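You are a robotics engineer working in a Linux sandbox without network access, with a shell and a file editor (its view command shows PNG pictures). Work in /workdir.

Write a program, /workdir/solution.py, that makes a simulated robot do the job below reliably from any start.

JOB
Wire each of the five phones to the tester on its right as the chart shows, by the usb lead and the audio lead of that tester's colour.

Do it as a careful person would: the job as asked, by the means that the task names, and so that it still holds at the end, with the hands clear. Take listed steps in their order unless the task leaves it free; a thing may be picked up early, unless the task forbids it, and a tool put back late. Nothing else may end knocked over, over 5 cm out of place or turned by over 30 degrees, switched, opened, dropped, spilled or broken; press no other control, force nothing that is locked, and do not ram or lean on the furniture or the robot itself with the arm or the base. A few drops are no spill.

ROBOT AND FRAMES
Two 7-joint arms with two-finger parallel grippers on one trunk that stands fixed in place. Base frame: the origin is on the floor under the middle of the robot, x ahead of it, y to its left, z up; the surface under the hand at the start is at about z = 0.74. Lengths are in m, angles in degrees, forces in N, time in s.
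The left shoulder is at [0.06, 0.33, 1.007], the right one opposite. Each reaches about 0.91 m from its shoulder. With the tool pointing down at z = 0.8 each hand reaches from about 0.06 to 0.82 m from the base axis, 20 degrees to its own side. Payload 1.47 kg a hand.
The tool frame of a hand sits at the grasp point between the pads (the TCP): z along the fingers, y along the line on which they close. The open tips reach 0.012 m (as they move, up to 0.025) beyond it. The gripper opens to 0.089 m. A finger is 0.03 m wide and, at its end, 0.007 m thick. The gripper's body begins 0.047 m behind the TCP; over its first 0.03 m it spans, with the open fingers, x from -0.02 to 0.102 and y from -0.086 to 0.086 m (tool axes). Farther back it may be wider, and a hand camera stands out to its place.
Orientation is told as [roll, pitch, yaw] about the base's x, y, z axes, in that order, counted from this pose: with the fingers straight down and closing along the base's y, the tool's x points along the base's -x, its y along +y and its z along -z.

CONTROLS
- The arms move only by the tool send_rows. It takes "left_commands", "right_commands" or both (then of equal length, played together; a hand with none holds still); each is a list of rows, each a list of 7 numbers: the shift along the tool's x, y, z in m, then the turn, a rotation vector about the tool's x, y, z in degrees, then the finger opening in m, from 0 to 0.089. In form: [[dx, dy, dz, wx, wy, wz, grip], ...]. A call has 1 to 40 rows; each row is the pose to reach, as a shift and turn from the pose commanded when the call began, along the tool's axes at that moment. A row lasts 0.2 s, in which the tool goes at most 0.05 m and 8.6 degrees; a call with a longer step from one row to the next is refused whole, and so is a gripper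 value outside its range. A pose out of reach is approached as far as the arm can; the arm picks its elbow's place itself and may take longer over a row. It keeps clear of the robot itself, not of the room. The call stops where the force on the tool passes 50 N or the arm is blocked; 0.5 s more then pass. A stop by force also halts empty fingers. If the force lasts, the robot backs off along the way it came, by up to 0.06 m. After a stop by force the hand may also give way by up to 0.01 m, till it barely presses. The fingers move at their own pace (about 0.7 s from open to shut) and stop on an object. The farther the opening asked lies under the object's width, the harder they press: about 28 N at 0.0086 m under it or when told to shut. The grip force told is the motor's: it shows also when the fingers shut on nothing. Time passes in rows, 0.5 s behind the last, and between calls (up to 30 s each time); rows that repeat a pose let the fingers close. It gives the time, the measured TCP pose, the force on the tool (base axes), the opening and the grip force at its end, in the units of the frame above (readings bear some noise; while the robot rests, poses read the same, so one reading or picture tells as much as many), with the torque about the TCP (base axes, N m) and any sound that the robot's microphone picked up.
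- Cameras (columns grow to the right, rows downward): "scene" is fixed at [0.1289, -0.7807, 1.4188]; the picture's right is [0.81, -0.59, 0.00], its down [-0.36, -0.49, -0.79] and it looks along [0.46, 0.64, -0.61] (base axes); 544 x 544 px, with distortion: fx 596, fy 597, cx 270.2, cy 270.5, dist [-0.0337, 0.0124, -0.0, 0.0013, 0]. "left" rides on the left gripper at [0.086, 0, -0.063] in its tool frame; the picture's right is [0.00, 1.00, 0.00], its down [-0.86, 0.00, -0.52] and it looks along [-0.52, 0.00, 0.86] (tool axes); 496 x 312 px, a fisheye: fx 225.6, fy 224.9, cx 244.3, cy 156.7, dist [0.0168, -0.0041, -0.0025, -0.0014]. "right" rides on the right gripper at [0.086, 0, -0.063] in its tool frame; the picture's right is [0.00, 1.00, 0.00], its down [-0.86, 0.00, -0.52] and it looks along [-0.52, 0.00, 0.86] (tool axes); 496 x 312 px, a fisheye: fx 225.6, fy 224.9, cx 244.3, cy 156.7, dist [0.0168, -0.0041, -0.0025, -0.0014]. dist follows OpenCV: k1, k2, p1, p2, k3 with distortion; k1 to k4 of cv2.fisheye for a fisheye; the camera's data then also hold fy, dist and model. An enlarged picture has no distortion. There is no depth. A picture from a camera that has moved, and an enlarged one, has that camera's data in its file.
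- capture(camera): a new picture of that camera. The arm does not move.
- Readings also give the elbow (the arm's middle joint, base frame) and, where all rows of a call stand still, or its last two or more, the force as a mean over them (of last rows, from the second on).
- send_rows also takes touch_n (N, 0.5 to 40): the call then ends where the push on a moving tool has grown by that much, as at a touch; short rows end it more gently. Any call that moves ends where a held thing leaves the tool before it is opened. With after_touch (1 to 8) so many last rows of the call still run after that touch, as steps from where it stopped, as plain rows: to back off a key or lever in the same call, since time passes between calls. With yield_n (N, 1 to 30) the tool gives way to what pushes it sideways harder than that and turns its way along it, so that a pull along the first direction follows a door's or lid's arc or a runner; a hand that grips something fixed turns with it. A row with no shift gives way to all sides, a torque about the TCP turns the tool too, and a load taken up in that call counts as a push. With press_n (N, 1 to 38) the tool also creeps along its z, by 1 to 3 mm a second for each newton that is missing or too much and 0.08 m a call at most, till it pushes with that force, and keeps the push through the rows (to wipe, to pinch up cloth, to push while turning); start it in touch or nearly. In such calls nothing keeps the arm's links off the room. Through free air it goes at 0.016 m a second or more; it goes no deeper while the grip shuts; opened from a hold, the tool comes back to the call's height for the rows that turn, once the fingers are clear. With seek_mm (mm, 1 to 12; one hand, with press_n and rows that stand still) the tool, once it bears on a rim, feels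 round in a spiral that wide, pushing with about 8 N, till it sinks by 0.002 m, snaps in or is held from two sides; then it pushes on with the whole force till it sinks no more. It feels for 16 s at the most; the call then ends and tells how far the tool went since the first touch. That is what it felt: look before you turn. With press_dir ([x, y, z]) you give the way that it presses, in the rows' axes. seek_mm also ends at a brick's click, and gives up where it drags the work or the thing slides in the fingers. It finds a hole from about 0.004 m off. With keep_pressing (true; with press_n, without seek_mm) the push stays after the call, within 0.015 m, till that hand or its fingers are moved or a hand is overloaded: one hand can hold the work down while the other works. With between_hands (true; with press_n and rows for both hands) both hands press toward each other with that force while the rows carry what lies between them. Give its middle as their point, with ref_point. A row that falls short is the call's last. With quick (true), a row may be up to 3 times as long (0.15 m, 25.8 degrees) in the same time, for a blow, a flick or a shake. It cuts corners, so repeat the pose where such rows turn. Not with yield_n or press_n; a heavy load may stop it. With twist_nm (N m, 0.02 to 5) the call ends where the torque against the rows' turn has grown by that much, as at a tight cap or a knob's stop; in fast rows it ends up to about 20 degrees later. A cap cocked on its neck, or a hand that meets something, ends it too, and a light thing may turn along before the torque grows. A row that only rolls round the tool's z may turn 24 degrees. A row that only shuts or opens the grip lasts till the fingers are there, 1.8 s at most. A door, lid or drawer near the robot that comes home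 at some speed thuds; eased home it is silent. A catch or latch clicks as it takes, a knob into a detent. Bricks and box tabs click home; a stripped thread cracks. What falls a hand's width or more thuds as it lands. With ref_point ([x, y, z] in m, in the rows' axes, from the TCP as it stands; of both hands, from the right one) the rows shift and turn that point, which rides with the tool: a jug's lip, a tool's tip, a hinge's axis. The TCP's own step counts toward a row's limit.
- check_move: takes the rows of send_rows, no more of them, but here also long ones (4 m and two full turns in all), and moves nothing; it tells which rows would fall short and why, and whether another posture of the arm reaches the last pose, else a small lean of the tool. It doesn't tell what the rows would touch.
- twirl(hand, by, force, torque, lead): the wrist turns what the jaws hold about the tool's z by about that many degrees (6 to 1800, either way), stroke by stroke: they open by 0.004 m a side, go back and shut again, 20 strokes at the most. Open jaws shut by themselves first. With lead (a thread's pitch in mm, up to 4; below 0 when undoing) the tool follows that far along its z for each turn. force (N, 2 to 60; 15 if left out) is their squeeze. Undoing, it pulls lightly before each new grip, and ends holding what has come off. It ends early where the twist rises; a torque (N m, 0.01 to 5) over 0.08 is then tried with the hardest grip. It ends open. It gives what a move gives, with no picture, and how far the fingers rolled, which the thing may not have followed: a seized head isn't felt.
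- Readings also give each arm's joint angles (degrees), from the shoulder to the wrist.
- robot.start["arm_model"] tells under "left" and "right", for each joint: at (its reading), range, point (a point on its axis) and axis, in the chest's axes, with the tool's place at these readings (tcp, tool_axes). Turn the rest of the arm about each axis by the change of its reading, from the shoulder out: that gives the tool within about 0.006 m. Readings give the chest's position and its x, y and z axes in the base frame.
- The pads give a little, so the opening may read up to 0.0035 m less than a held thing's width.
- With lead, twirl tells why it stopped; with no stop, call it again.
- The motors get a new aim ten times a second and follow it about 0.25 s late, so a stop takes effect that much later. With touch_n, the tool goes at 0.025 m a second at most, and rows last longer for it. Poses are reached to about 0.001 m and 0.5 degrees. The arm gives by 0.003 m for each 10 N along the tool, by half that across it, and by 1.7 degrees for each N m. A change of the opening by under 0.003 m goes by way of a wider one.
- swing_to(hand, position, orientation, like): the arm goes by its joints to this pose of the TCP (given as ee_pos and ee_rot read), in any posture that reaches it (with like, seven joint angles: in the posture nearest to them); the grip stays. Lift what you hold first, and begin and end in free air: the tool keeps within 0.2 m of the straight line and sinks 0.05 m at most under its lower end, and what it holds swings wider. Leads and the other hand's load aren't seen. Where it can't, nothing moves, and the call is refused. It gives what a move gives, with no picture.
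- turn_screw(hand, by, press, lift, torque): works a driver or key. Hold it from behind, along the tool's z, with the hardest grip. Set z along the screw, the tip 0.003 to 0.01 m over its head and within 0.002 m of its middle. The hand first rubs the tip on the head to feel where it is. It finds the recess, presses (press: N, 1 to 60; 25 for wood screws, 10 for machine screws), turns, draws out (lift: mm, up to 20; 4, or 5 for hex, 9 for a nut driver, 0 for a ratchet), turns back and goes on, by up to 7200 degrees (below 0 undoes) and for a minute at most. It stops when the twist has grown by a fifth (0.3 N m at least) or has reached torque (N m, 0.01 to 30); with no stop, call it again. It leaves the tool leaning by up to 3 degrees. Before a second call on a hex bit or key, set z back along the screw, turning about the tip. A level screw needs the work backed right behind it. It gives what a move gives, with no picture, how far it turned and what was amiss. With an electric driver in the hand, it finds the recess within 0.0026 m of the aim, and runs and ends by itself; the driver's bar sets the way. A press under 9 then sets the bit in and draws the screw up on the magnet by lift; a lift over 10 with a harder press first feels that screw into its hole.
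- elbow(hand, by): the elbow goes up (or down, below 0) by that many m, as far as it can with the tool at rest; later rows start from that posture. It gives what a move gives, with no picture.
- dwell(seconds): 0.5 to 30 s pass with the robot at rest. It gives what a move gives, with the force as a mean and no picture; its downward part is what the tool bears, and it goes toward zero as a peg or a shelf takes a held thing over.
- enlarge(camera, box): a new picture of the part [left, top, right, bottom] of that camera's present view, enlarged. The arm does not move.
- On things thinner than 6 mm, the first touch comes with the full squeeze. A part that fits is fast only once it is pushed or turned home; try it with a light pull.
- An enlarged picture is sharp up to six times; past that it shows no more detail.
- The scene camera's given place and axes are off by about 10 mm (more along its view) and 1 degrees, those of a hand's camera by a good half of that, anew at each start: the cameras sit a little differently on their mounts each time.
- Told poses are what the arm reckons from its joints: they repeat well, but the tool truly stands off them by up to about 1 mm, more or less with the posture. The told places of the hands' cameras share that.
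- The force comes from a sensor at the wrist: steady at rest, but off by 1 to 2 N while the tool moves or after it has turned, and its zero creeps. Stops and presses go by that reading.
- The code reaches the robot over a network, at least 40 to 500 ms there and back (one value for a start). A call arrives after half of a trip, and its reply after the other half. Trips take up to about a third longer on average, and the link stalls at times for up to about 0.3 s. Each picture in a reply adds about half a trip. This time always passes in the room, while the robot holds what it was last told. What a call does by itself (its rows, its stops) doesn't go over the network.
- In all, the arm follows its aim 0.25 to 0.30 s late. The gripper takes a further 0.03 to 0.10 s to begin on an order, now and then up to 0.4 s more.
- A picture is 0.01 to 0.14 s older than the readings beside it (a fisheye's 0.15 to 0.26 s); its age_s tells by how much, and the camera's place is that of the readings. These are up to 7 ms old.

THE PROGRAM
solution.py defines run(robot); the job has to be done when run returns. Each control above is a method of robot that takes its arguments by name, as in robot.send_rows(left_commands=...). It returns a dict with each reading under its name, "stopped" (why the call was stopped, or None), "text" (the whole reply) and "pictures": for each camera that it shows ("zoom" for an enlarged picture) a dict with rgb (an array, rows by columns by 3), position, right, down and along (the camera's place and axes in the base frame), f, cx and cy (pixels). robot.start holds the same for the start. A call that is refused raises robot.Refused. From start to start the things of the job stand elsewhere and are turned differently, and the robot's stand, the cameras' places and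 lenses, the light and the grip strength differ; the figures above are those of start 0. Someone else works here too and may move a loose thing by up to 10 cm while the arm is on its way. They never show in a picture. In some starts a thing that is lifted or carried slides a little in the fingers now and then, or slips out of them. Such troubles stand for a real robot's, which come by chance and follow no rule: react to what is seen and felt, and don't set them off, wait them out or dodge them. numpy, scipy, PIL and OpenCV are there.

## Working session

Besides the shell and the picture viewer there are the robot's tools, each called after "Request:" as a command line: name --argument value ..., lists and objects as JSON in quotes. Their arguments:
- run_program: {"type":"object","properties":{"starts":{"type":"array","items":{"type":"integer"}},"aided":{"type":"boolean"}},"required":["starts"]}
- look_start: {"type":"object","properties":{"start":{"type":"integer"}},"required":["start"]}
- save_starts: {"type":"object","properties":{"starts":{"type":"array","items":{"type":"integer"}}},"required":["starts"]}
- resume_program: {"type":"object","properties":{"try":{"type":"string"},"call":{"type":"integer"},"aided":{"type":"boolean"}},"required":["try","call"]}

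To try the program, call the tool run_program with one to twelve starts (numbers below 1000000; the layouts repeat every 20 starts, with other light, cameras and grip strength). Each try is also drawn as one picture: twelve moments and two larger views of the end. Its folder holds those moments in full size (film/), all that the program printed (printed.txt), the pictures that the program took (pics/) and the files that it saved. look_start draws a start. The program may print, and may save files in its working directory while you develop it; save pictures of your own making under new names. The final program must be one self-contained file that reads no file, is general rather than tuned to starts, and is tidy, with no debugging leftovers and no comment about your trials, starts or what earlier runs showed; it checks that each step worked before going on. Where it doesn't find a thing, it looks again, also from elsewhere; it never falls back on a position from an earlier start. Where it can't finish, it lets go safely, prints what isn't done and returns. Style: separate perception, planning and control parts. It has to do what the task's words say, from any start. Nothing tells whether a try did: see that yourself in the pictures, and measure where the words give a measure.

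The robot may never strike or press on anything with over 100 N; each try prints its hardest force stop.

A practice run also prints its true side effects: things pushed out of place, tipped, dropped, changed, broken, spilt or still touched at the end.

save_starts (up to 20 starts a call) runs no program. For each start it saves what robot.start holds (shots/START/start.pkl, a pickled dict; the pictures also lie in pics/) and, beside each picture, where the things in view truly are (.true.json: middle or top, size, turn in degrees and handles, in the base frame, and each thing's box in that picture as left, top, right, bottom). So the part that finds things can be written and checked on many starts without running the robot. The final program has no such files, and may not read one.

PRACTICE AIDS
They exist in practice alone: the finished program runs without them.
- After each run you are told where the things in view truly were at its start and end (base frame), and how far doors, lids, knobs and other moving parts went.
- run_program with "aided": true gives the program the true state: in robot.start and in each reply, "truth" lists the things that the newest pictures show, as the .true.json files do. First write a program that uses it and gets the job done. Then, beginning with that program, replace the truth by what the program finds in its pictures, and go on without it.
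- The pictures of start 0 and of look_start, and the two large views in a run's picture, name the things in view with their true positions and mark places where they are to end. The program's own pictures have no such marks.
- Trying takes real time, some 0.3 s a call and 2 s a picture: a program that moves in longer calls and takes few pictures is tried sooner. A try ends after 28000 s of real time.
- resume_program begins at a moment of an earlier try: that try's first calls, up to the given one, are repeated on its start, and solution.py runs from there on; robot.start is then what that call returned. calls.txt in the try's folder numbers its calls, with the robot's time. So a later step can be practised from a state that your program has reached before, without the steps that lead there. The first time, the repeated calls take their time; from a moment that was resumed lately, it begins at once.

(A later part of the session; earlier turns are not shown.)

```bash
    return ndimage.label((other > 0.5) & (own < 0.4))[1]


# ======================================================================================
# Planning: the next step
# ======================================================================================

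LANDING_GAP = 0.081         # between the plugs of a lead that is laid down by its bend
STEPS_PER_LEAD = 16
QUARTER_CIRCLE = np.linspace(0, np.pi / 2, 7)


@dataclass
class Relay:
    """Lift a lead by its cable till its loose plugs hang, and lay it down with them pointing at the rack."""
    side: str
    lead: Lead
    grasp: Grasp
    piece: np.ndarray       # of the cable's path round the grasp
    landing: complex        # where the plugs are to lie
    hang: float             # how far they hang below the fingers
    lift_off: complex       # where the fingers are as the plugs leave the table,
    touch_down: complex     # as they meet it again,
    rest: complex           # and as they let go
    last_yaw: float

    def way_up(self, start):
        lift = [pose_at(self.lift_off + (start - self.lift_off) * np.cos(angle), self.hang * np.sin(angle), self.grasp.yaw)
                for angle in QUARTER_CIRCLE[1:]]
        height = 1.25 * self.hang
        return [*lift, pose_at(self.lift_off, height, self.grasp.yaw), pose_at(self.touch_down, height, self.last_yaw)]

    def way_down(self):
        return [pose_at(self.touch_down + (self.rest - self.touch_down) * np.sin(angle),
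                        max(self.hang * np.cos(angle), 0.012), self.last_yaw) for angle in QUARTER_CIRCLE]


@dataclass
class PlugIn:
    """Take loose plugs of a lead, one after the other, to their sockets."""
    side: str
    lead: Lead
    pairs: list             # of a plug and its socket


@dataclass
class Record:
    """What has been tried with one lead."""
    steps: int = 0
    setbacks: int = 0       # since it was last laid down or plugged in
    landings: list = field(default_factory=list)
    failed_grasps: list = field(default_factory=list)


class Planner:
    """Keeps count of what is done and what was tried, and picks the next step from a look at the table."""

    def __init__(self, sockets, frame):
        self.sockets, self.frame = sockets, frame
        self.seated = set()
        self.records = defaultdict(Record)

    @property
    def open_sockets(self):
        return [socket for socket in self.sockets if socket not in self.seated]

    def note_seated(self, socket):
        self.seated.add(socket)
        self.records[socket.key].setbacks = 0

    def note(self, step, worked):
        record = self.records[step.lead.key]
        record.steps += 1
        record.setbacks = 0 if worked else record.setbacks + 1
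        if isinstance(step, Relay) and worked:
            record.landings.append(step.landing)
        elif isinstance(step, Relay):
            record.failed_grasps.append(step.grasp.place)

    def next_step(self, table):
        """The most promising step, or None."""
        leads = [lead for colour in COLOURS for lead in table.leads(colour, self.sockets, self.seated)
                 if lead.path is not None and self.records[lead.key].steps < STEPS_PER_LEAD]
        log('leads', [(l.colour[0] + l.name[0], [p and (cmm(p.middle), round(p.yaw / DEG)) for p in l.plugs], l.whole) for l in leads if self.records[l.key].steps or not l.whole])  #DBG
        for lead in leads:
            step = self.plug_in(table, lead)
            if step:
                return step
        offers = [self.relay(table, lead) for lead in leads]
        log('offers', [(round(float(c), 1), s.lead.colour[0] + s.lead.name[0]) for c, s in sorted(offers, key=lambda o: o[0])])  #DBG
        return min(offers, key=lambda offer: offer[0])[1] if offers else None

    def plug_in(self, table, lead):
        """A lead is plugged in once it has been laid down so that both plugs are easy to take;
        after some tries, one will do."""
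        record = self.records[lead.key]
        half_done = len(lead.sockets) == 1
        if record.setbacks >= 2 or not (half_done or record.landings):
            return None
        side = nearer_side(self.frame, [1j * socket.left for socket in lead.sockets])
        pairs = [(plug, socket) for plug, socket in zip(lead.plugs, lead.sockets)
                 if plug and abs(plug.middle - 1j * socket.left) < (0.25 if half_done else 0.14)
                 and lean_to_reach(side, self.frame, [plug.middle]) is not None
                 and wrist_yaw(side, self.frame, plug) is not None
                 and plug_grasp(plug, Room(table, self.seated, [plug]))]
        if len(pairs) < (1 if half_done or len(record.landings) >= 3 else 2):
            return None
        if np.mean([socket.left - plug.middle.imag for plug, socket in pairs]) < 0:
            pairs.reverse()
        return PlugIn(side, lead, pairs)

    def relay(self, table, lead):
        """The cost and the step of laying a lead afresh: by its bend, or from near the plug if only one is loose."""
        record = self.records[lead.key]
        both_loose = len(lead.sockets) == 2
        room = Room(table, self.seated, lead.seen_plugs, lead.path, lead.colour)

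        def full_cost(offer):
            index, grasp, cost = offer
            before, behind = lead.legs(index)
            cost += 50 * abs(before - behind) if both_loose else 60 * abs(before - 0.045) + 30 * (before > 0.12)
            return cost + sum(4 * np.exp(-abs((grasp.place - failed) / 0.01) ** 2) for failed in record.failed_grasps)

        offer = min(cable_grasps(lead.path, room), key=full_cost)
        index, grasp, _ = offer
        before, behind = lead.legs(index)
        landing_cost, landing = self.landing(lead, room)
        if both_loose:
            inside = lead.path[max(index - 16, 0):index + 17].mean() - grasp.place
            last_yaw = -np.copysign(np.pi / 2, (inside / heading(grasp.yaw)).imag)
            ends = np.mean([plug.middle for plug in lead.seen_plugs] or [grasp.place])
            hang, lift_off = max(before, behind) + 0.015, complex(np.clip(ends.real, -0.24, -0.2), ends.imag)
            touch_down = landing + 0.019
            rest = complex(max(touch_down.real - hang, -0.27), landing.imag)
        else:
            hang, last_yaw, rest = before + 0.03, np.pi, landing - before - 0.021
            lift_off = touch_down = landing - 0.03

        side = nearer_side(self.frame, [grasp.place, landing])
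        sign = SIDES[side]
        yaw = sign * (15 * DEG + (sign * grasp.yaw - 15 * DEG) % np.pi)
        last_yaw = sign * ((sign * (last_yaw + yaw - grasp.yaw) + 0.1) % (2 * np.pi) - 0.1)
        step = Relay(side, lead, replace(grasp, yaw=yaw), lead.path[max(index - 8, 0):index + 9],
                     landing, hang, lift_off, touch_down, rest, last_yaw)

        usb_waits = lead.name != "usb" and any(socket.key == (lead.colour, "usb") for socket in self.open_sockets)
        doubts = 1.5 * crossings_over(table, lead) + 3 * (both_loose and not lead.whole) + 8 * (not lead.seen_plugs)
        return full_cost(offer) + landing_cost + doubts + 6 * usb_waits + record.steps + 2 * record.setbacks, step

    def landing(self, lead, room):
        """The cost and the place of the best landing for the loose plugs before a lead's station."""
        station = np.mean([socket.left for socket in self.sockets if socket.key == lead.key])
        places = lattice(np.arange(-0.12, -0.049, 0.005), station + np.arange(-0.072, 0.073, 0.003))
        costs = np.abs((places - (1j * station - 0.06)) / 0.05) ** 2
        for left in [LANDING_GAP / 2, -LANDING_GAP / 2] if len(lead.sockets) == 2 else [0]:
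            costs += 20 * room.crowding(places[:, None] + lattice(np.arange(-0.024, 0.021, 0.004), [left]), 0.028)
            costs += 2 * room.crowding(places[:, None] + lattice(np.arange(-0.05, 0.03, 0.005), [left]), 0.012)
        for earlier in self.records[lead.key].landings:
            costs += 3 * np.exp(-np.abs((places - earlier) / 0.012) ** 2)
        return costs.min(), places[costs.argmin()]


E
cat > src/50_control.py <<'E'
# ======================================================================================
# Control: hands
# ======================================================================================

ROW_TIME, ROWS_PER_CALL = 0.2, 40
MAX_STEP, MAX_TURN = 0.045, 8 * DEG
SWING_ROWS = 4              # a hanging lead swings to and fro in about that many rows
HOVER_HEIGHT = 0.075        # at which the finger tips clear the rack

# Joint angles with the elbow out, which leave the wrist room to turn either way; the second
# set gives the same shape with the shoulder turned round.
POSTURES = [[-75, 48, 112, 110, -36, 95, -135], [105, -48, -68, 110, -36, 95, -135]]
ELBOW_HEIGHTS = (1.16, 1.25)


class Setback(Exception):
    """A step did not work. The hands let go, and the table is looked at afresh."""


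def tool_frame(pose):
    """The TCP and the tool's axes for a pose (x, y, z, roll, pitch, yaw) of the finger tips."""
    axes = turn(*pose[3:]) @ TOOL_DOWN
    return pose[:3] - FINGER_REACH * axes[:, 2], axes


def raised(pose, height):
    return np.array([*pose[:2], height, *pose[3:]])


def advanced(pose, distance):
    return np.array([pose[0] + distance, *pose[1:]])


def along_legs(waypoints, speed, smoothing=2, rest=0):
    """Poses, one for each row, along straight legs; smoothed over some rows, with some at rest after them."""
    waypoints = np.array(waypoints)
    legs = np.diff(waypoints, axis=0)
    turns = np.linalg.norm(legs[:, 3:], axis=1)
    lengths = np.linalg.norm(legs[:, :3], axis=1) + FINGER_REACH * turns
    marks = np.append(0, np.cumsum(np.maximum(lengths / min(speed * ROW_TIME, MAX_STEP), turns / MAX_TURN) + 1e-6))
    count = int(np.ceil(marks[-1]))
    progress = np.arange(2 - smoothing, count + smoothing + rest) / count * marks[-1]
    return np.stack([np.convolve(np.interp(progress, marks, column), np.ones(smoothing) / smoothing, "valid")
                     for column in waypoints.T], axis=1)


class Hand:
    """One arm with its gripper and camera. Poses are those of the middle of the finger tips."""

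    def __init__(self, body, side):
        self.body, self.side, self.sign = body, side, SIDES[side]
        self.frame, self.mount_error = Frame(NOMINAL_TABLE_Z * UP), np.zeros(6)
        self.pose = self.measured_pose()
        self.opening = min(self.width, WIDE_OPEN)
        self.first_view = self.view_of(body.readings["pictures"][side])
        self.first_tool = tool_frame(self.pose)

    def reading(self, name):
        return self.body.readings[f"{self.side}_{name}"]

    @property
    def width(self):
        return self.reading("grip_width")

    def use_frame(self, frame, mount_error):
        self.frame, self.mount_error = frame, mount_error
        self.pose = self.measured_pose()

    def measured_pose(self):
        angles = np.radians(self.reading("ee_rot"))
        angles[2] = own_yaw(self.side, angles[2] - self.frame.yaw)
        return np.append(self.frame.from_base(self.reading("ee_pos")) - FINGER_REACH * turn(*angles) @ UP, angles)

    def is_at(self, pose, slack=1):
        gap = self.measured_pose() - pose
        return np.linalg.norm(gap[:3]) < slack * 3 * MM and np.linalg.norm(wrap(gap[3:])) < slack * 1.5 * DEG

    def rows(self, poses):
        origin, axes = tool_frame(self.pose)
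        rows = []
        for tcp, new_axes in map(tool_frame, poses):
            twist = Rotation.from_matrix(axes.T @ new_axes).as_rotvec(degrees=True)
            rows.append([*((tcp - origin) @ axes).tolist(), *twist.tolist(), float(self.opening)])
        return rows

    def go(self, *waypoints, speed=0.2, smoothing=2, rest=0, **options):
        """Moves through the waypoints; tells whether it got there."""
        return self.body.play({self: along_legs([self.pose, *waypoints], speed, smoothing, rest)}, **options)

    def grip(self, opening, *waypoints, speed=0.12):
        """Sets the fingers, then moves on through the waypoints, if any; gives the opening reached."""
        self.opening = min(opening, WIDE_OPEN)
        path = along_legs([self.pose, *waypoints], speed) if waypoints else [self.pose]
        self.body.play({self: np.array([self.pose, *path])})
        return self.width

    def way_to(self, pose):
        """Waypoints to a pose, led in by a rise clear of the rack if the hand is low."""
        return [raised(self.pose, HOVER_HEIGHT), pose] if self.pose[2] < 0.055 else [pose]

    def catch_up(self, pose):
        """Gets the hand to a pose that it may have fallen short of; a lower elbow gives the wrist more room."""
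        for attempt in range(3):
            self.pose = self.measured_pose()
            if self.is_at(pose):
                break
            if attempt:
                self.body.call("elbow", hand=self.side, by=-0.03)
            self.go(*self.way_to(pose), rest=2)
        self.pose = self.measured_pose()
        return self.is_at(pose)

    def mend_posture(self):
        """Swings the arm into its working posture if it is in another one. The hand must be high up."""
        angles = self.reading("joint angles")
        if angles[1] > 0 > angles[6] and ELBOW_HEIGHTS[0] < self.reading("elbow")[2] < ELBOW_HEIGHTS[1]:
            return
        for posture in POSTURES:
            try:
                self.body.call("swing_to", hand=self.side, position=list(self.reading("ee_pos")),
                               orientation=list(self.reading("ee_rot")), like=posture)
                break
            except Setback as e:
                log('swing refused', e)  #DBG
                continue
        log('swung', self.side, angles, self.reading("joint angles"), self.reading("elbow"), self.body.readings['time'], self.body.readings['stopped'])  #DBG
        self.pose = self.measured_pose()

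    def view_of(self, picture):
        return View(picture, self.frame, self.mount_error)

    def look(self):
        return self.view_of(self.body.robot.capture(camera=self.side)["pictures"][self.side])

    def look_at(self, points):
        """An enlarged view that holds these points, as far as the camera sees them."""
        tcp, axes = tool_frame(self.measured_pose())
        first_tcp, first_axes = self.first_tool
        pixels = self.first_view.project(first_tcp + (np.reshape(points, (-1, 3)) - tcp) @ axes @ first_axes.T)
        size = np.array(self.first_view.rgb.shape[1::-1])
        low = np.clip(pixels.min(axis=0), 0, size - 30)
        high = np.clip(pixels.max(axis=0), low + 30, size)
        box = [int(value) for value in (*low, *high)]
        return self.view_of(self.body.robot.enlarge(camera=self.side, box=box)["pictures"]["zoom"])


class Body:
    """The link to the robot, with its newest readings."""

    def __init__(self, robot):
        self.robot, self.readings = robot, robot.start
        self.hands = {side: Hand(self, side) for side in SIDES}

    def call(self, control, **arguments):
        try:
            self.readings = getattr(self.robot, control)(**arguments)
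        except self.robot.Refused as refusal:
            raise Setback(f"a move was refused: {refusal}") from refusal

    def heard(self, sound):
        return sound in str(self.readings.get("heard"))

    def play(self, paths, **options):
        """Plays paths of poses for one hand or both; tells whether they ran to their ends."""
        length = max(map(len, paths.values()))
        turns_far = any(np.ptp(path[:, 5]) > 160 * DEG for path in paths.values())
        for indices in np.array_split(np.arange(length), np.ceil(length / (20 if turns_far else ROWS_PER_CALL))):
            parts = {hand: path[np.minimum(indices, len(path) - 1)] for hand, path in paths.items()}
            self.call("send_rows", **{f"{hand.side}_commands": hand.rows(part) for hand, part in parts.items()}, **options)
            arrived = not self.readings["stopped"] and all(hand.is_at(part[-1], slack=3) for hand, part in parts.items())
            for hand, part in parts.items():
                hand.pose = part[-1] if arrived else hand.measured_pose()
                log('   ', hand.side[0], '%.1f' % self.readings['time'], len(part), mm(part[-1]), 'err', mm(hand.measured_pose() - part[-1]), 'F', np.round(hand.reading('contact_force'), 1), 'w %.1f' % (hand.width * 1000), np.round(hand.reading('joint angles')).astype(int), 'e%.2f' % hand.reading('elbow')[2], (self.readings['stopped'] or '')[:110], self.readings.get('heard', ''), '' if arrived or self.readings['stopped'] else 'SHORT ' + self.readings['text'][:300].replace('\n', ' '))  #DBG
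            if not arrived:
                return False
        return True

    def travel(self, goals):
        """Takes empty hands through free air to their poses, and lets them come to rest.
        Gives the hands that got there."""
        self.play({hand: along_legs([hand.pose, *hand.way_to(goal)], speed=0.22, rest=2) for hand, goal in goals.items()})
        return [hand for hand, goal in goals.items() if hand.catch_up(goal)]


E
cat > src/60_skills.py <<'E'
# ======================================================================================
# Control: the steps of the job
# ======================================================================================

TOUCH_FORCE, PUSH_FORCE = 4, 16
CARRY_HEIGHT = 0.046        # of the finger tips that carry a plug
STAND_OFF = 0.045           # from a held plug's body to the face, where both are looked at
DEEPEST_SAG = 0.014         # of a cable that lies beyond the table's edge
CABLE_WIDTHS = (0.8 * MM, 4 * MM)
ROUNDS = 90

# For the pictures in which the rack is sought: ahead and aside of the robot, height, and pitch in degrees.
SEARCH_POSES = [(0.44, 0.25, 0.29, -10), (0.36, 0.16, 0.33, -20), (0.48, 0.32, 0.30, -10)]
# For the pictures that calibrate a hand's camera: station, distance, height, then yaw, pitch and roll in degrees.
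CALIBRATION_POSES = [(1, 0.17, 0.17, 0, -10, 0), (1, 0.07, 0.07, -15, -5, 0), (1, 0.07, 0.07, 45, -5, 0),
                     (1, 0.07, 0.07, 0, -10, 18), (1, 0.07, 0.07, 0, -10, -18), (1, 0.07, 0.07, 0, -32, 0),
                     (2, 0.07, 0.06, 0, 0, 0), (1, 0.07, 0.06, 0, 0, 0)]
# For the pictures of the table: the left hand's place, height and pitch in degrees, and how far aside it looks.
SURVEY_POSES = [(-0.14 + 0.24j, 0.28, 15, (0.12, 0.37)), (-0.17 + 0.29j, 0.30, 10, (0.15, 0.46)),
                (-0.10 + 0.20j, 0.30, 20, (0.10, 0.40))]


class Worker:
    """Carries out the steps that the planner picks, and checks each of them."""

    def __init__(self, robot):
        self.body = Body(robot)
        self.hands = list(self.body.hands.values())
        self.planner = None

    # ---- Getting one's bearings

    def set_up(self):
        """Finds the rack and calibrates the hands' cameras on its sockets, from one place or another."""
        views = []
        for ahead, aside, height, pitch in SEARCH_POSES:
            for hand in self.hands:
                hand.use_frame(Frame(NOMINAL_TABLE_Z * UP), np.zeros(6))
                hand.opening = WIDE_OPEN
            self.rise({hand: pose_at(complex(ahead, hand.sign * aside), height, pitch=pitch * DEG) for hand in self.hands})
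            views += [hand.look() for hand in self.hands]
            found = find_rack(views) or find_rack(views[-2:])
            log('rack', found)  #DBG
            if found and self.calibrate_on(*found):
                return
        raise Setback("the rack of stations is not to be seen")

    def calibrate_on(self, rack, colours):
        sockets, shots = sockets_of(colours), []
        for hand in self.hands:
            hand.use_frame(rack, hand.mount_error)
        for station, distance, height, *angles in CALIBRATION_POSES:
            yaw, pitch, roll = np.radians(angles)
            middles = {hand: 1j * hand.sign * station * STATION_PITCH for hand in self.hands}
            self.body.travel({hand: pose_at(middle - distance * heading(hand.sign * yaw), height,
                                            hand.sign * yaw, pitch, hand.sign * roll) for hand, middle in middles.items()})
            shots += [(hand.side, hand.look_at(above(middle + np.array([-0.075j, 0.075j]), SOCKET_HEIGHT)).picture,
                       [socket for socket in sockets if abs(socket.left - middle.imag) < 0.07])
                      for hand, middle in middles.items()]
        fitted = calibrate(rack, shots)
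        log('cal', fitted and [(f.origin, round(f.yaw / DEG, 2), e) for f, e in fitted.values()])  #DBG
        save('cal', (rack, shots, fitted))  #DBG
        if fitted:
            self.planner = Planner(sockets, fitted["left"][0])
            for hand in self.hands:
                hand.use_frame(*fitted[hand.side])
        return bool(fitted)

    # ---- Looking and getting about

    def rise(self, goals):
        """Takes the hands to poses high over the table, where the arms can be put in order."""
        for hand in self.hands:
            if hand.pose[2] > 0.24:
                hand.mend_posture()
        self.body.travel(goals)

    def approach(self, hand, goal):
        """Brings one empty hand to its work while the other gets out of its way."""
        other, = (other for other in self.hands if other is not hand)
        goals = {hand: goal}
        if other.sign * (other.pose[1] - goal[1]) < 0.4 or other.pose[2] < 0.2:
            aside = other.frame.from_base([0.42, other.sign * 0.42, 0])
            goals[other] = pose_at(under(aside), 0.3, yaw=other.sign * 20 * DEG)
        if hand not in self.body.travel(goals):
            raise Setback("the hand did not get to its place")

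    def survey(self, variant):
        """Looks at the whole table from above, with both hands."""
        place, height, pitch, asides = SURVEY_POSES[variant % len(SURVEY_POSES)]
        for hand in self.hands:
            hand.opening = WIDE_OPEN if hand.pose[2] > 0.055 else hand.opening
        self.body.travel({hand: pose_at(complex(place.real, hand.sign * place.imag), height, pitch=pitch * DEG)
                          for hand in self.hands})
        views = [hand.look_at(above(lattice([-0.37, 0], [hand.sign * aside]), 0)) for hand in self.hands for aside in asides]
        for hand in self.hands:
            if hand.pose[2] > 0.24:
                hand.mend_posture()
        half_width = max(asides) + 0.19
        save('survey', (views, set(self.planner.seated), half_width))  #DBG
        return Table(views, Grid(complex(-0.41, -half_width), complex(-0.004, half_width), 0.8 * MM))

    def look_closely(self, hand, place, yaw, pitch=0.0, height=BODY_HEIGHT / 2):
        """Hovers over a place with open fingers and looks at what lies there."""
        hand.opening = 0.06
        self.approach(hand, pose_at(place, HOVER_HEIGHT, yaw, pitch))
        view = hand.look_at(above(place + lattice([-0.05, 0.045], [-0.045, 0.045]) * heading(yaw), 0))
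        low, high = place - 0.06 - 0.06j, place + 0.06 + 0.06j
        save('close', (view, low, high, height, set(self.planner.seated)))  #DBG
        return Table([view], Grid(low, complex(min(high.real, -0.004), high.imag), 0.4 * MM), height)

    def check_seats(self):
        """Looks at each station from above; a plug that looks wrong from two sides no longer counts as seated."""
        for colour in dict.fromkeys(socket.colour for socket in self.planner.sockets):
            doubtful = [socket for socket in self.planner.seated if socket.colour == colour]
            for offset in (-0.02, -0.04 + 0.03j):
                if doubtful:
                    middle = 1j * np.mean([socket.left for socket in doubtful])
                    hand = self.body.hands[nearer_side(self.planner.frame, middle)]
                    self.approach(hand, pose_at(middle + offset, 0.13))
                    view = hand.look_at(above(middle + lattice([-0.04], [-0.08, 0.08]), SOCKET_HEIGHT))
                    save('seat', (view, doubtful))  #DBG
                    doubtful = [socket for socket in doubtful if not looks_seated(view, socket)]
            self.planner.seated -= set(doubtful)

    # ---- Taking and letting go

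    def take(self, hand, grasp, pitch=0.0, depth=4 * MM):
        """Goes down round a thing till the fingers feel the table, and shuts them; gives its width."""
        on_table = FINGER_HALF_WIDTH * np.sin(abs(pitch))
        near, low, lowest = (pose_at(grasp.place, on_table + height, grasp.yaw, pitch) for height in (0.02, 0.006, -depth))
        hand.opening = grasp.opening
        path = np.vstack([along_legs([hand.pose, raised(near, 0.05), near], speed=0.08), along_legs([near, low], speed=0.04)])
        if self.body.play({hand: path}):
            hand.go(lowest, speed=0.01, smoothing=1, touch_n=TOUCH_FORCE)
        if hand.measured_pose()[2] > on_table + 4 * MM:
            raise Setback("the fingers met something on the way down")
        return hand.grip(0.0)

    def let_go(self):
        """Lowers to the table what a hand still holds, opens the fingers and raises the hands."""
        for hand in self.hands:
            if hand.opening == 0:
                if hand.width > CABLE_WIDTHS[0] and hand.pose[2] > 0.01:
                    clear = advanced(hand.pose, min(0, -0.075 - hand.pose[0]))
                    hand.go(clear, raised(clear, 5 * MM), speed=0.06)
                hand.grip(hand.width + 6 * MM, raised(hand.pose, max(hand.pose[2], HOVER_HEIGHT)))
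            elif hand.pose[2] < 0.055:
                hand.go(raised(hand.pose, HOVER_HEIGHT))

    # ---- Laying a lead afresh

    def relay(self, step):
        hand, grasp = self.body.hands[step.side], step.grasp
        table = self.look_closely(hand, grasp.place, grasp.yaw, height=CABLE_RADIUS)
        shift = find_cable_again(table, step.lead.colour, step.piece)
        log('relay', step.lead.key, len(step.lead.sockets), 'hang %.0f' % (step.hang * 1e3), 'grasp', cmm(grasp.place), round(grasp.yaw / DEG), 'last', round(step.last_yaw / DEG), 'open %.1f' % (grasp.opening * 1000), 'shift', shift is not None and cmm(shift), 'landing', cmm(step.landing))  #DBG
        if shift is None:
            raise Setback("the lead is no longer where it was")
        start = grasp.place + shift
        if not CABLE_WIDTHS[0] < self.take(hand, replace(grasp, place=start), depth=DEEPEST_SAG) < CABLE_WIDTHS[1]:
            raise Setback("the fingers did not get just one cable")
        if not (hand.go(*step.way_up(start), speed=0.16, smoothing=SWING_ROWS) and hand.width > CABLE_WIDTHS[0]
                and hand.go(*step.way_down(), speed=0.12, smoothing=SWING_ROWS)):
            raise Setback("the lead slipped")
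        hand.grip(0.012, raised(hand.pose, HOVER_HEIGHT))

    # ---- Plugging in

    def plug_in(self, step):
        hand = self.body.hands[step.side]
        for plug, socket in step.pairs:
            reach = self.take_plug(hand, plug, socket)
            self.push_home(hand, socket, self.aim(hand, socket, reach))
            self.planner.note_seated(socket)
            hand.grip(hand.width + 5 * MM, raised(hand.pose, HOVER_HEIGHT))

    def take_plug(self, hand, plug, socket):
        """Finds the plug again and takes it; gives the way from the finger tips to the front of its body."""
        pitch = lean_to_reach(hand.side, hand.frame, [plug.middle, 1j * socket.left - GRASP_BACK]) or 0.0
        yaw = wrist_yaw(hand.side, self.planner.frame, plug)
        table = self.look_closely(hand, plug.at(plug.length / 2 - GRASP_BACK), yaw, pitch)
        alike = [seen for seen in table.plugs(plug.colour) if seen.unlikeness(socket.kind) < 3]
        log('close', socket, 'was', cmm(plug.middle), round(plug.yaw / DEG), [(cmm(p.middle), round(p.yaw / DEG), '%.1fx%.1f m%.2f' % (p.length * 1e3, p.width * 1e3, p.misfit)) for p in table.plugs(plug.colour)])  #DBG
        if not alike:
            raise Setback("the plug is no longer where it was")
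        plug = min(alike, key=lambda seen: abs(seen.middle - plug.middle) / 0.01 + seen.unlikeness(socket.kind))
        grasp, yaw = plug_grasp(plug, Room(table, self.planner.seated, [plug])), wrist_yaw(hand.side, hand.frame, plug)
        if grasp is None or yaw is None:
            raise Setback("the plug cannot be taken as it lies")
        width = self.take(hand, Grasp(grasp.place, yaw, grasp.opening + plug.length * abs(wrap(yaw - plug.yaw))), pitch)
        if abs(width - BODY_HEIGHT) < 1.1 * MM:
            self.tip_over(hand, self.planner.records[socket.key].steps)
            raise Setback("the plug lay on its side")
        if abs(width - PLUGS[socket.kind].width) > 1.1 * MM:
            raise Setback("the fingers did not get the plug")
        tips = hand.measured_pose()
        return np.array([((plug.front - under(tips)) / heading(plug.yaw)).real, 0, BODY_HEIGHT / 2 - tips[2]])

    def tip_over(self, hand, attempt):
        """Lets a plug that is held on its side down aslant, so that it comes to lie flat."""
        place = complex(min(hand.pose[0], -0.085), hand.pose[1])
        aslant = pose_at(place, 0.032, hand.sign * 5 * DEG, roll=(-1) ** attempt * 40 * DEG)
        if hand.go(raised(hand.pose, CARRY_HEIGHT), raised(aslant, CARRY_HEIGHT), aslant, speed=0.1):
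            hand.grip(0.025, pose_at(place, HOVER_HEIGHT))

    def aim(self, hand, socket, reach):
        """Carries a plug before its socket and looks at both; gives the pose at which it will be home."""
        home = np.append(socket.point - reach, [0, hand.pose[4], 0])
        ready = advanced(home, -STAND_OFF)
        if not hand.go(raised(hand.pose, CARRY_HEIGHT), raised(ready, CARRY_HEIGHT), ready, speed=0.1, rest=2):
            raise Setback("the plug slipped")
        hand.pose = hand.measured_pose()
        front = hand.pose[:3] + reach
        middle = under(front) - PLUGS[socket.kind].length / 2
        view = hand.look_at([*above(middle + lattice([-0.024], [-0.015, 0.015]), front[2]), socket.point + 0.012 * UP])
        held, mouth = plug_near(view, socket, front), find_socket(view, socket, 4 * MM)
        save('held', (view, held, socket, front))  #DBG
        log('held', socket, 'reach', mm(reach), 'plug', cmm(held.middle - middle), 'yaw %.1f %.1fx%.1f m%.2f' % (held.yaw / DEG, held.length * 1e3, held.width * 1e3, held.misfit), 'mouth', mouth is not None and mm(mouth - socket.point))  #DBG
        if abs(held.middle - middle) > 4 * MM or held.misfit > 0.5:
            raise Setback("the plug has slid in the fingers")
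        if mouth is not None:
            home[1] += mouth[1] - socket.left - (held.middle - middle).imag
        return home

    def push_home(self, hand, socket, home):
        """Pushes the plug in till it snaps; if it bears on the rim instead, feels round for the mouth."""
        before = advanced(home, -PLUGS[socket.kind].pin_length - 5 * MM)
        path = np.vstack([along_legs([hand.pose, before], 0.025, smoothing=1),
                          along_legs([before, advanced(home, 7 * MM)], 0.01, smoothing=1)])
        self.body.play({hand: path}, touch_n=PUSH_FORCE)
        log('push', self.body.heard("snap"), mm(hand.measured_pose() - home))  #DBG
        if not self.body.heard("snap") and hand.measured_pose()[0] < home[0] - 3 * MM and hand.width > 8 * MM:
            ahead = tool_frame(hand.pose)[1][0]
            self.body.play({hand: hand.pose[None]}, press_n=PUSH_FORCE, seek_mm=4, press_dir=ahead.tolist())
            hand.pose = hand.measured_pose()
            log('seek', self.body.heard("snap"), mm(hand.measured_pose() - home), self.body.readings['text'][:300].replace('\n', ' '))  #DBG
        if not self.body.heard("snap"):
            raise Setback("the plug did not go in")

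    # ---- The whole job

    def attempt(self, step):
        """Carries out a step; tells whether it worked."""
        try:
            self.relay(step) if isinstance(step, Relay) else self.plug_in(step)
        except Setback as setback:
            log('SETBACK', step.lead.key, setback)  #DBG
            self.let_go()
            return False
        return True

    def work(self):
        self.set_up()
        vain_looks = 0
        for _ in range(ROUNDS):
            step = self.planner.next_step(self.survey(vain_looks))
            if step:
                worked = self.attempt(step)
                self.planner.note(step, worked)
            vain_looks = 0 if step else vain_looks + 1
            if not self.planner.open_sockets or vain_looks == len(SURVEY_POSES):
                seated = len(self.planner.seated)
                self.check_seats()
                if len(self.planner.seated) == seated:
                    break

    def withdraw(self):
        self.let_go()
        self.body.travel({hand: pose_at(under(hand.frame.from_base([0.42, hand.sign * 0.28, 0])), 0.3, hand.sign * 10 * DEG)
                          for hand in self.hands})


def run(robot):
    worker = Worker(robot)
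    for part in (worker.work, worker.withdraw):
        try:
            part()
        except (Setback, robot.Refused) as trouble:
            print(f"Broke off: {trouble}.")
    if worker.planner is None:
        print("Not done: no lead is plugged in.")
    else:
        print("\n".join(f"Not done: {socket}." for socket in worker.planner.open_sockets) or "All plugs are seated.")
E
cat > dev/main1.py <<'E'
import os
_run=run
def run(robot):
    try: _run(robot)
    finally:
        L=open('log.txt').read().split('\n')
        print('wall %.0f cpu %.0f'%(_tm.time()-_t0,_tm.process_time()),'relays',sum(l.startswith('relay') for l in L),'seeks',sum(l.startswith('seek') for l in L),[l[8:] for l in L if l.startswith('SETBACK')])
E
dev/mk.sh; python3 - <<'E'
import sys,time; sys.path.insert(0,'dev')
from ld import *
rack,shots,heights,fitted=lp('runs/010_start0/cal01.pkl')
shots=[(s,p,so) for s,p,so in shots]
t=time.time(); print(calibrate(rack,shots), time.time()-t)
sockets=sockets_of(COLOURS)
for n in (2,5,7,10):
    views,seated=lp(f'runs/010_start0/survey{n:02d}.pkl')
    P=Planner(sockets,fitted['left'][0]); P.seated=set(seated)
    t=time.time(); T=Table(views,Grid(-0.41-0.56j,-0.004+0.56j,0.8*MM)); t1=time.time()
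    s=P.next_step(T); print(n,t1-t,time.time()-t1, s.side,s.lead.key,s.grasp,s.hang,s.last_yaw/DEG,s.landing)
import resource; print(resource.getrusage(0).ru_maxrss/1e3,'MB')
E
```

```text
{'left': (Frame(origin=array([ 0.6013, -0.0424,  0.7405]), yaw=np.float64(0.0013511072871047573)), array([ 0.0009, -0.0019, -0.0024, -0.0118,  0.0102, -0.012 ])), 'right': (Frame(origin=array([ 0.6015, -0.0422,  0.7394]), yaw=np.float64(0.0013511072871047573)), array([ 0.0056,  0.0026, -0.0062,  0.0131,  0.0009,  0.0067]))} 7.629138231277466
leads []
offers [(0.5, 'ru'), (2.4, 'gu'), (5.0, 'pu'), (5.5, 'yu'), (6.4, 'pa'), (6.6, 'ra'), (7.8, 'bu'), (10.0, 'ya'), (13.6, 'ba'), (20.6, 'ga')]
2 1.946516513824463 3.6054601669311523 left ('red', 'usb') Grasp(place=np.complex128(-0.29967479937982655+0.14144416623174316j), yaw=np.float64(1.508834602333302), opening=np.float64(0.016162035461340627)) 0.175 90.0 (-0.05999999999999994+0.2859j)
leads []
offers [(0.5, 'ru'), (4.9, 'pu'), (6.4, 'pa'), (6.6, 'ra'), (7.4, 'bu'), (8.9, 'ba'), (9.3, 'gu'), (10.0, 'yu'), (17.7, 'ga'), (20.6, 'ya')]
5 1.6166634559631348 3.591768503189087 left ('red', 'usb') Grasp(place=np.complex128(-0.21657959341564434+0.31731372402133423j), yaw=np.float64(1.6015487970716369), opening=np.float64(0.012812260623401472)) 0.175 90.0 (-0.05999999999999994+0.2859j)
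leads []
offers [(1.0, 'ra'), (4.9, 'pu'), (5.1, 'yu'), (5.1, 'bu'), (6.4, 'pa'), (8.9, 'ba'), (13.4, 'ga'), (13.7, 'ya')]
7 0.7074148654937744 2.8300580978393555 left ('red', 'audio') Grasp(place=np.complex128(-0.32764925337064854+0.18727903176095295j), yaw=np.float64(1.8417229903522012), opening=np.float64(0.016023828246424225)) 0.175 89.99999999999999 (-0.05999999999999994+0.28j)
leads []
offers [(1.0, 'ra'), (1.2, 'pa'), (5.3, 'yu'), (7.3, 'bu'), (8.8, 'ba'), (13.5, 'ya'), (13.5, 'ga')]
10 0.5861425399780273 2.562411069869995 left ('red', 'audio') Grasp(place=np.complex128(-0.3293954823538836+0.1886477193578266j), yaw=np.float64(1.7542138035374957), opening=np.float64(0.013631590609281293)) 0.175 90.0 (-0.05999999999999994+0.28j)
342.196 MB
```

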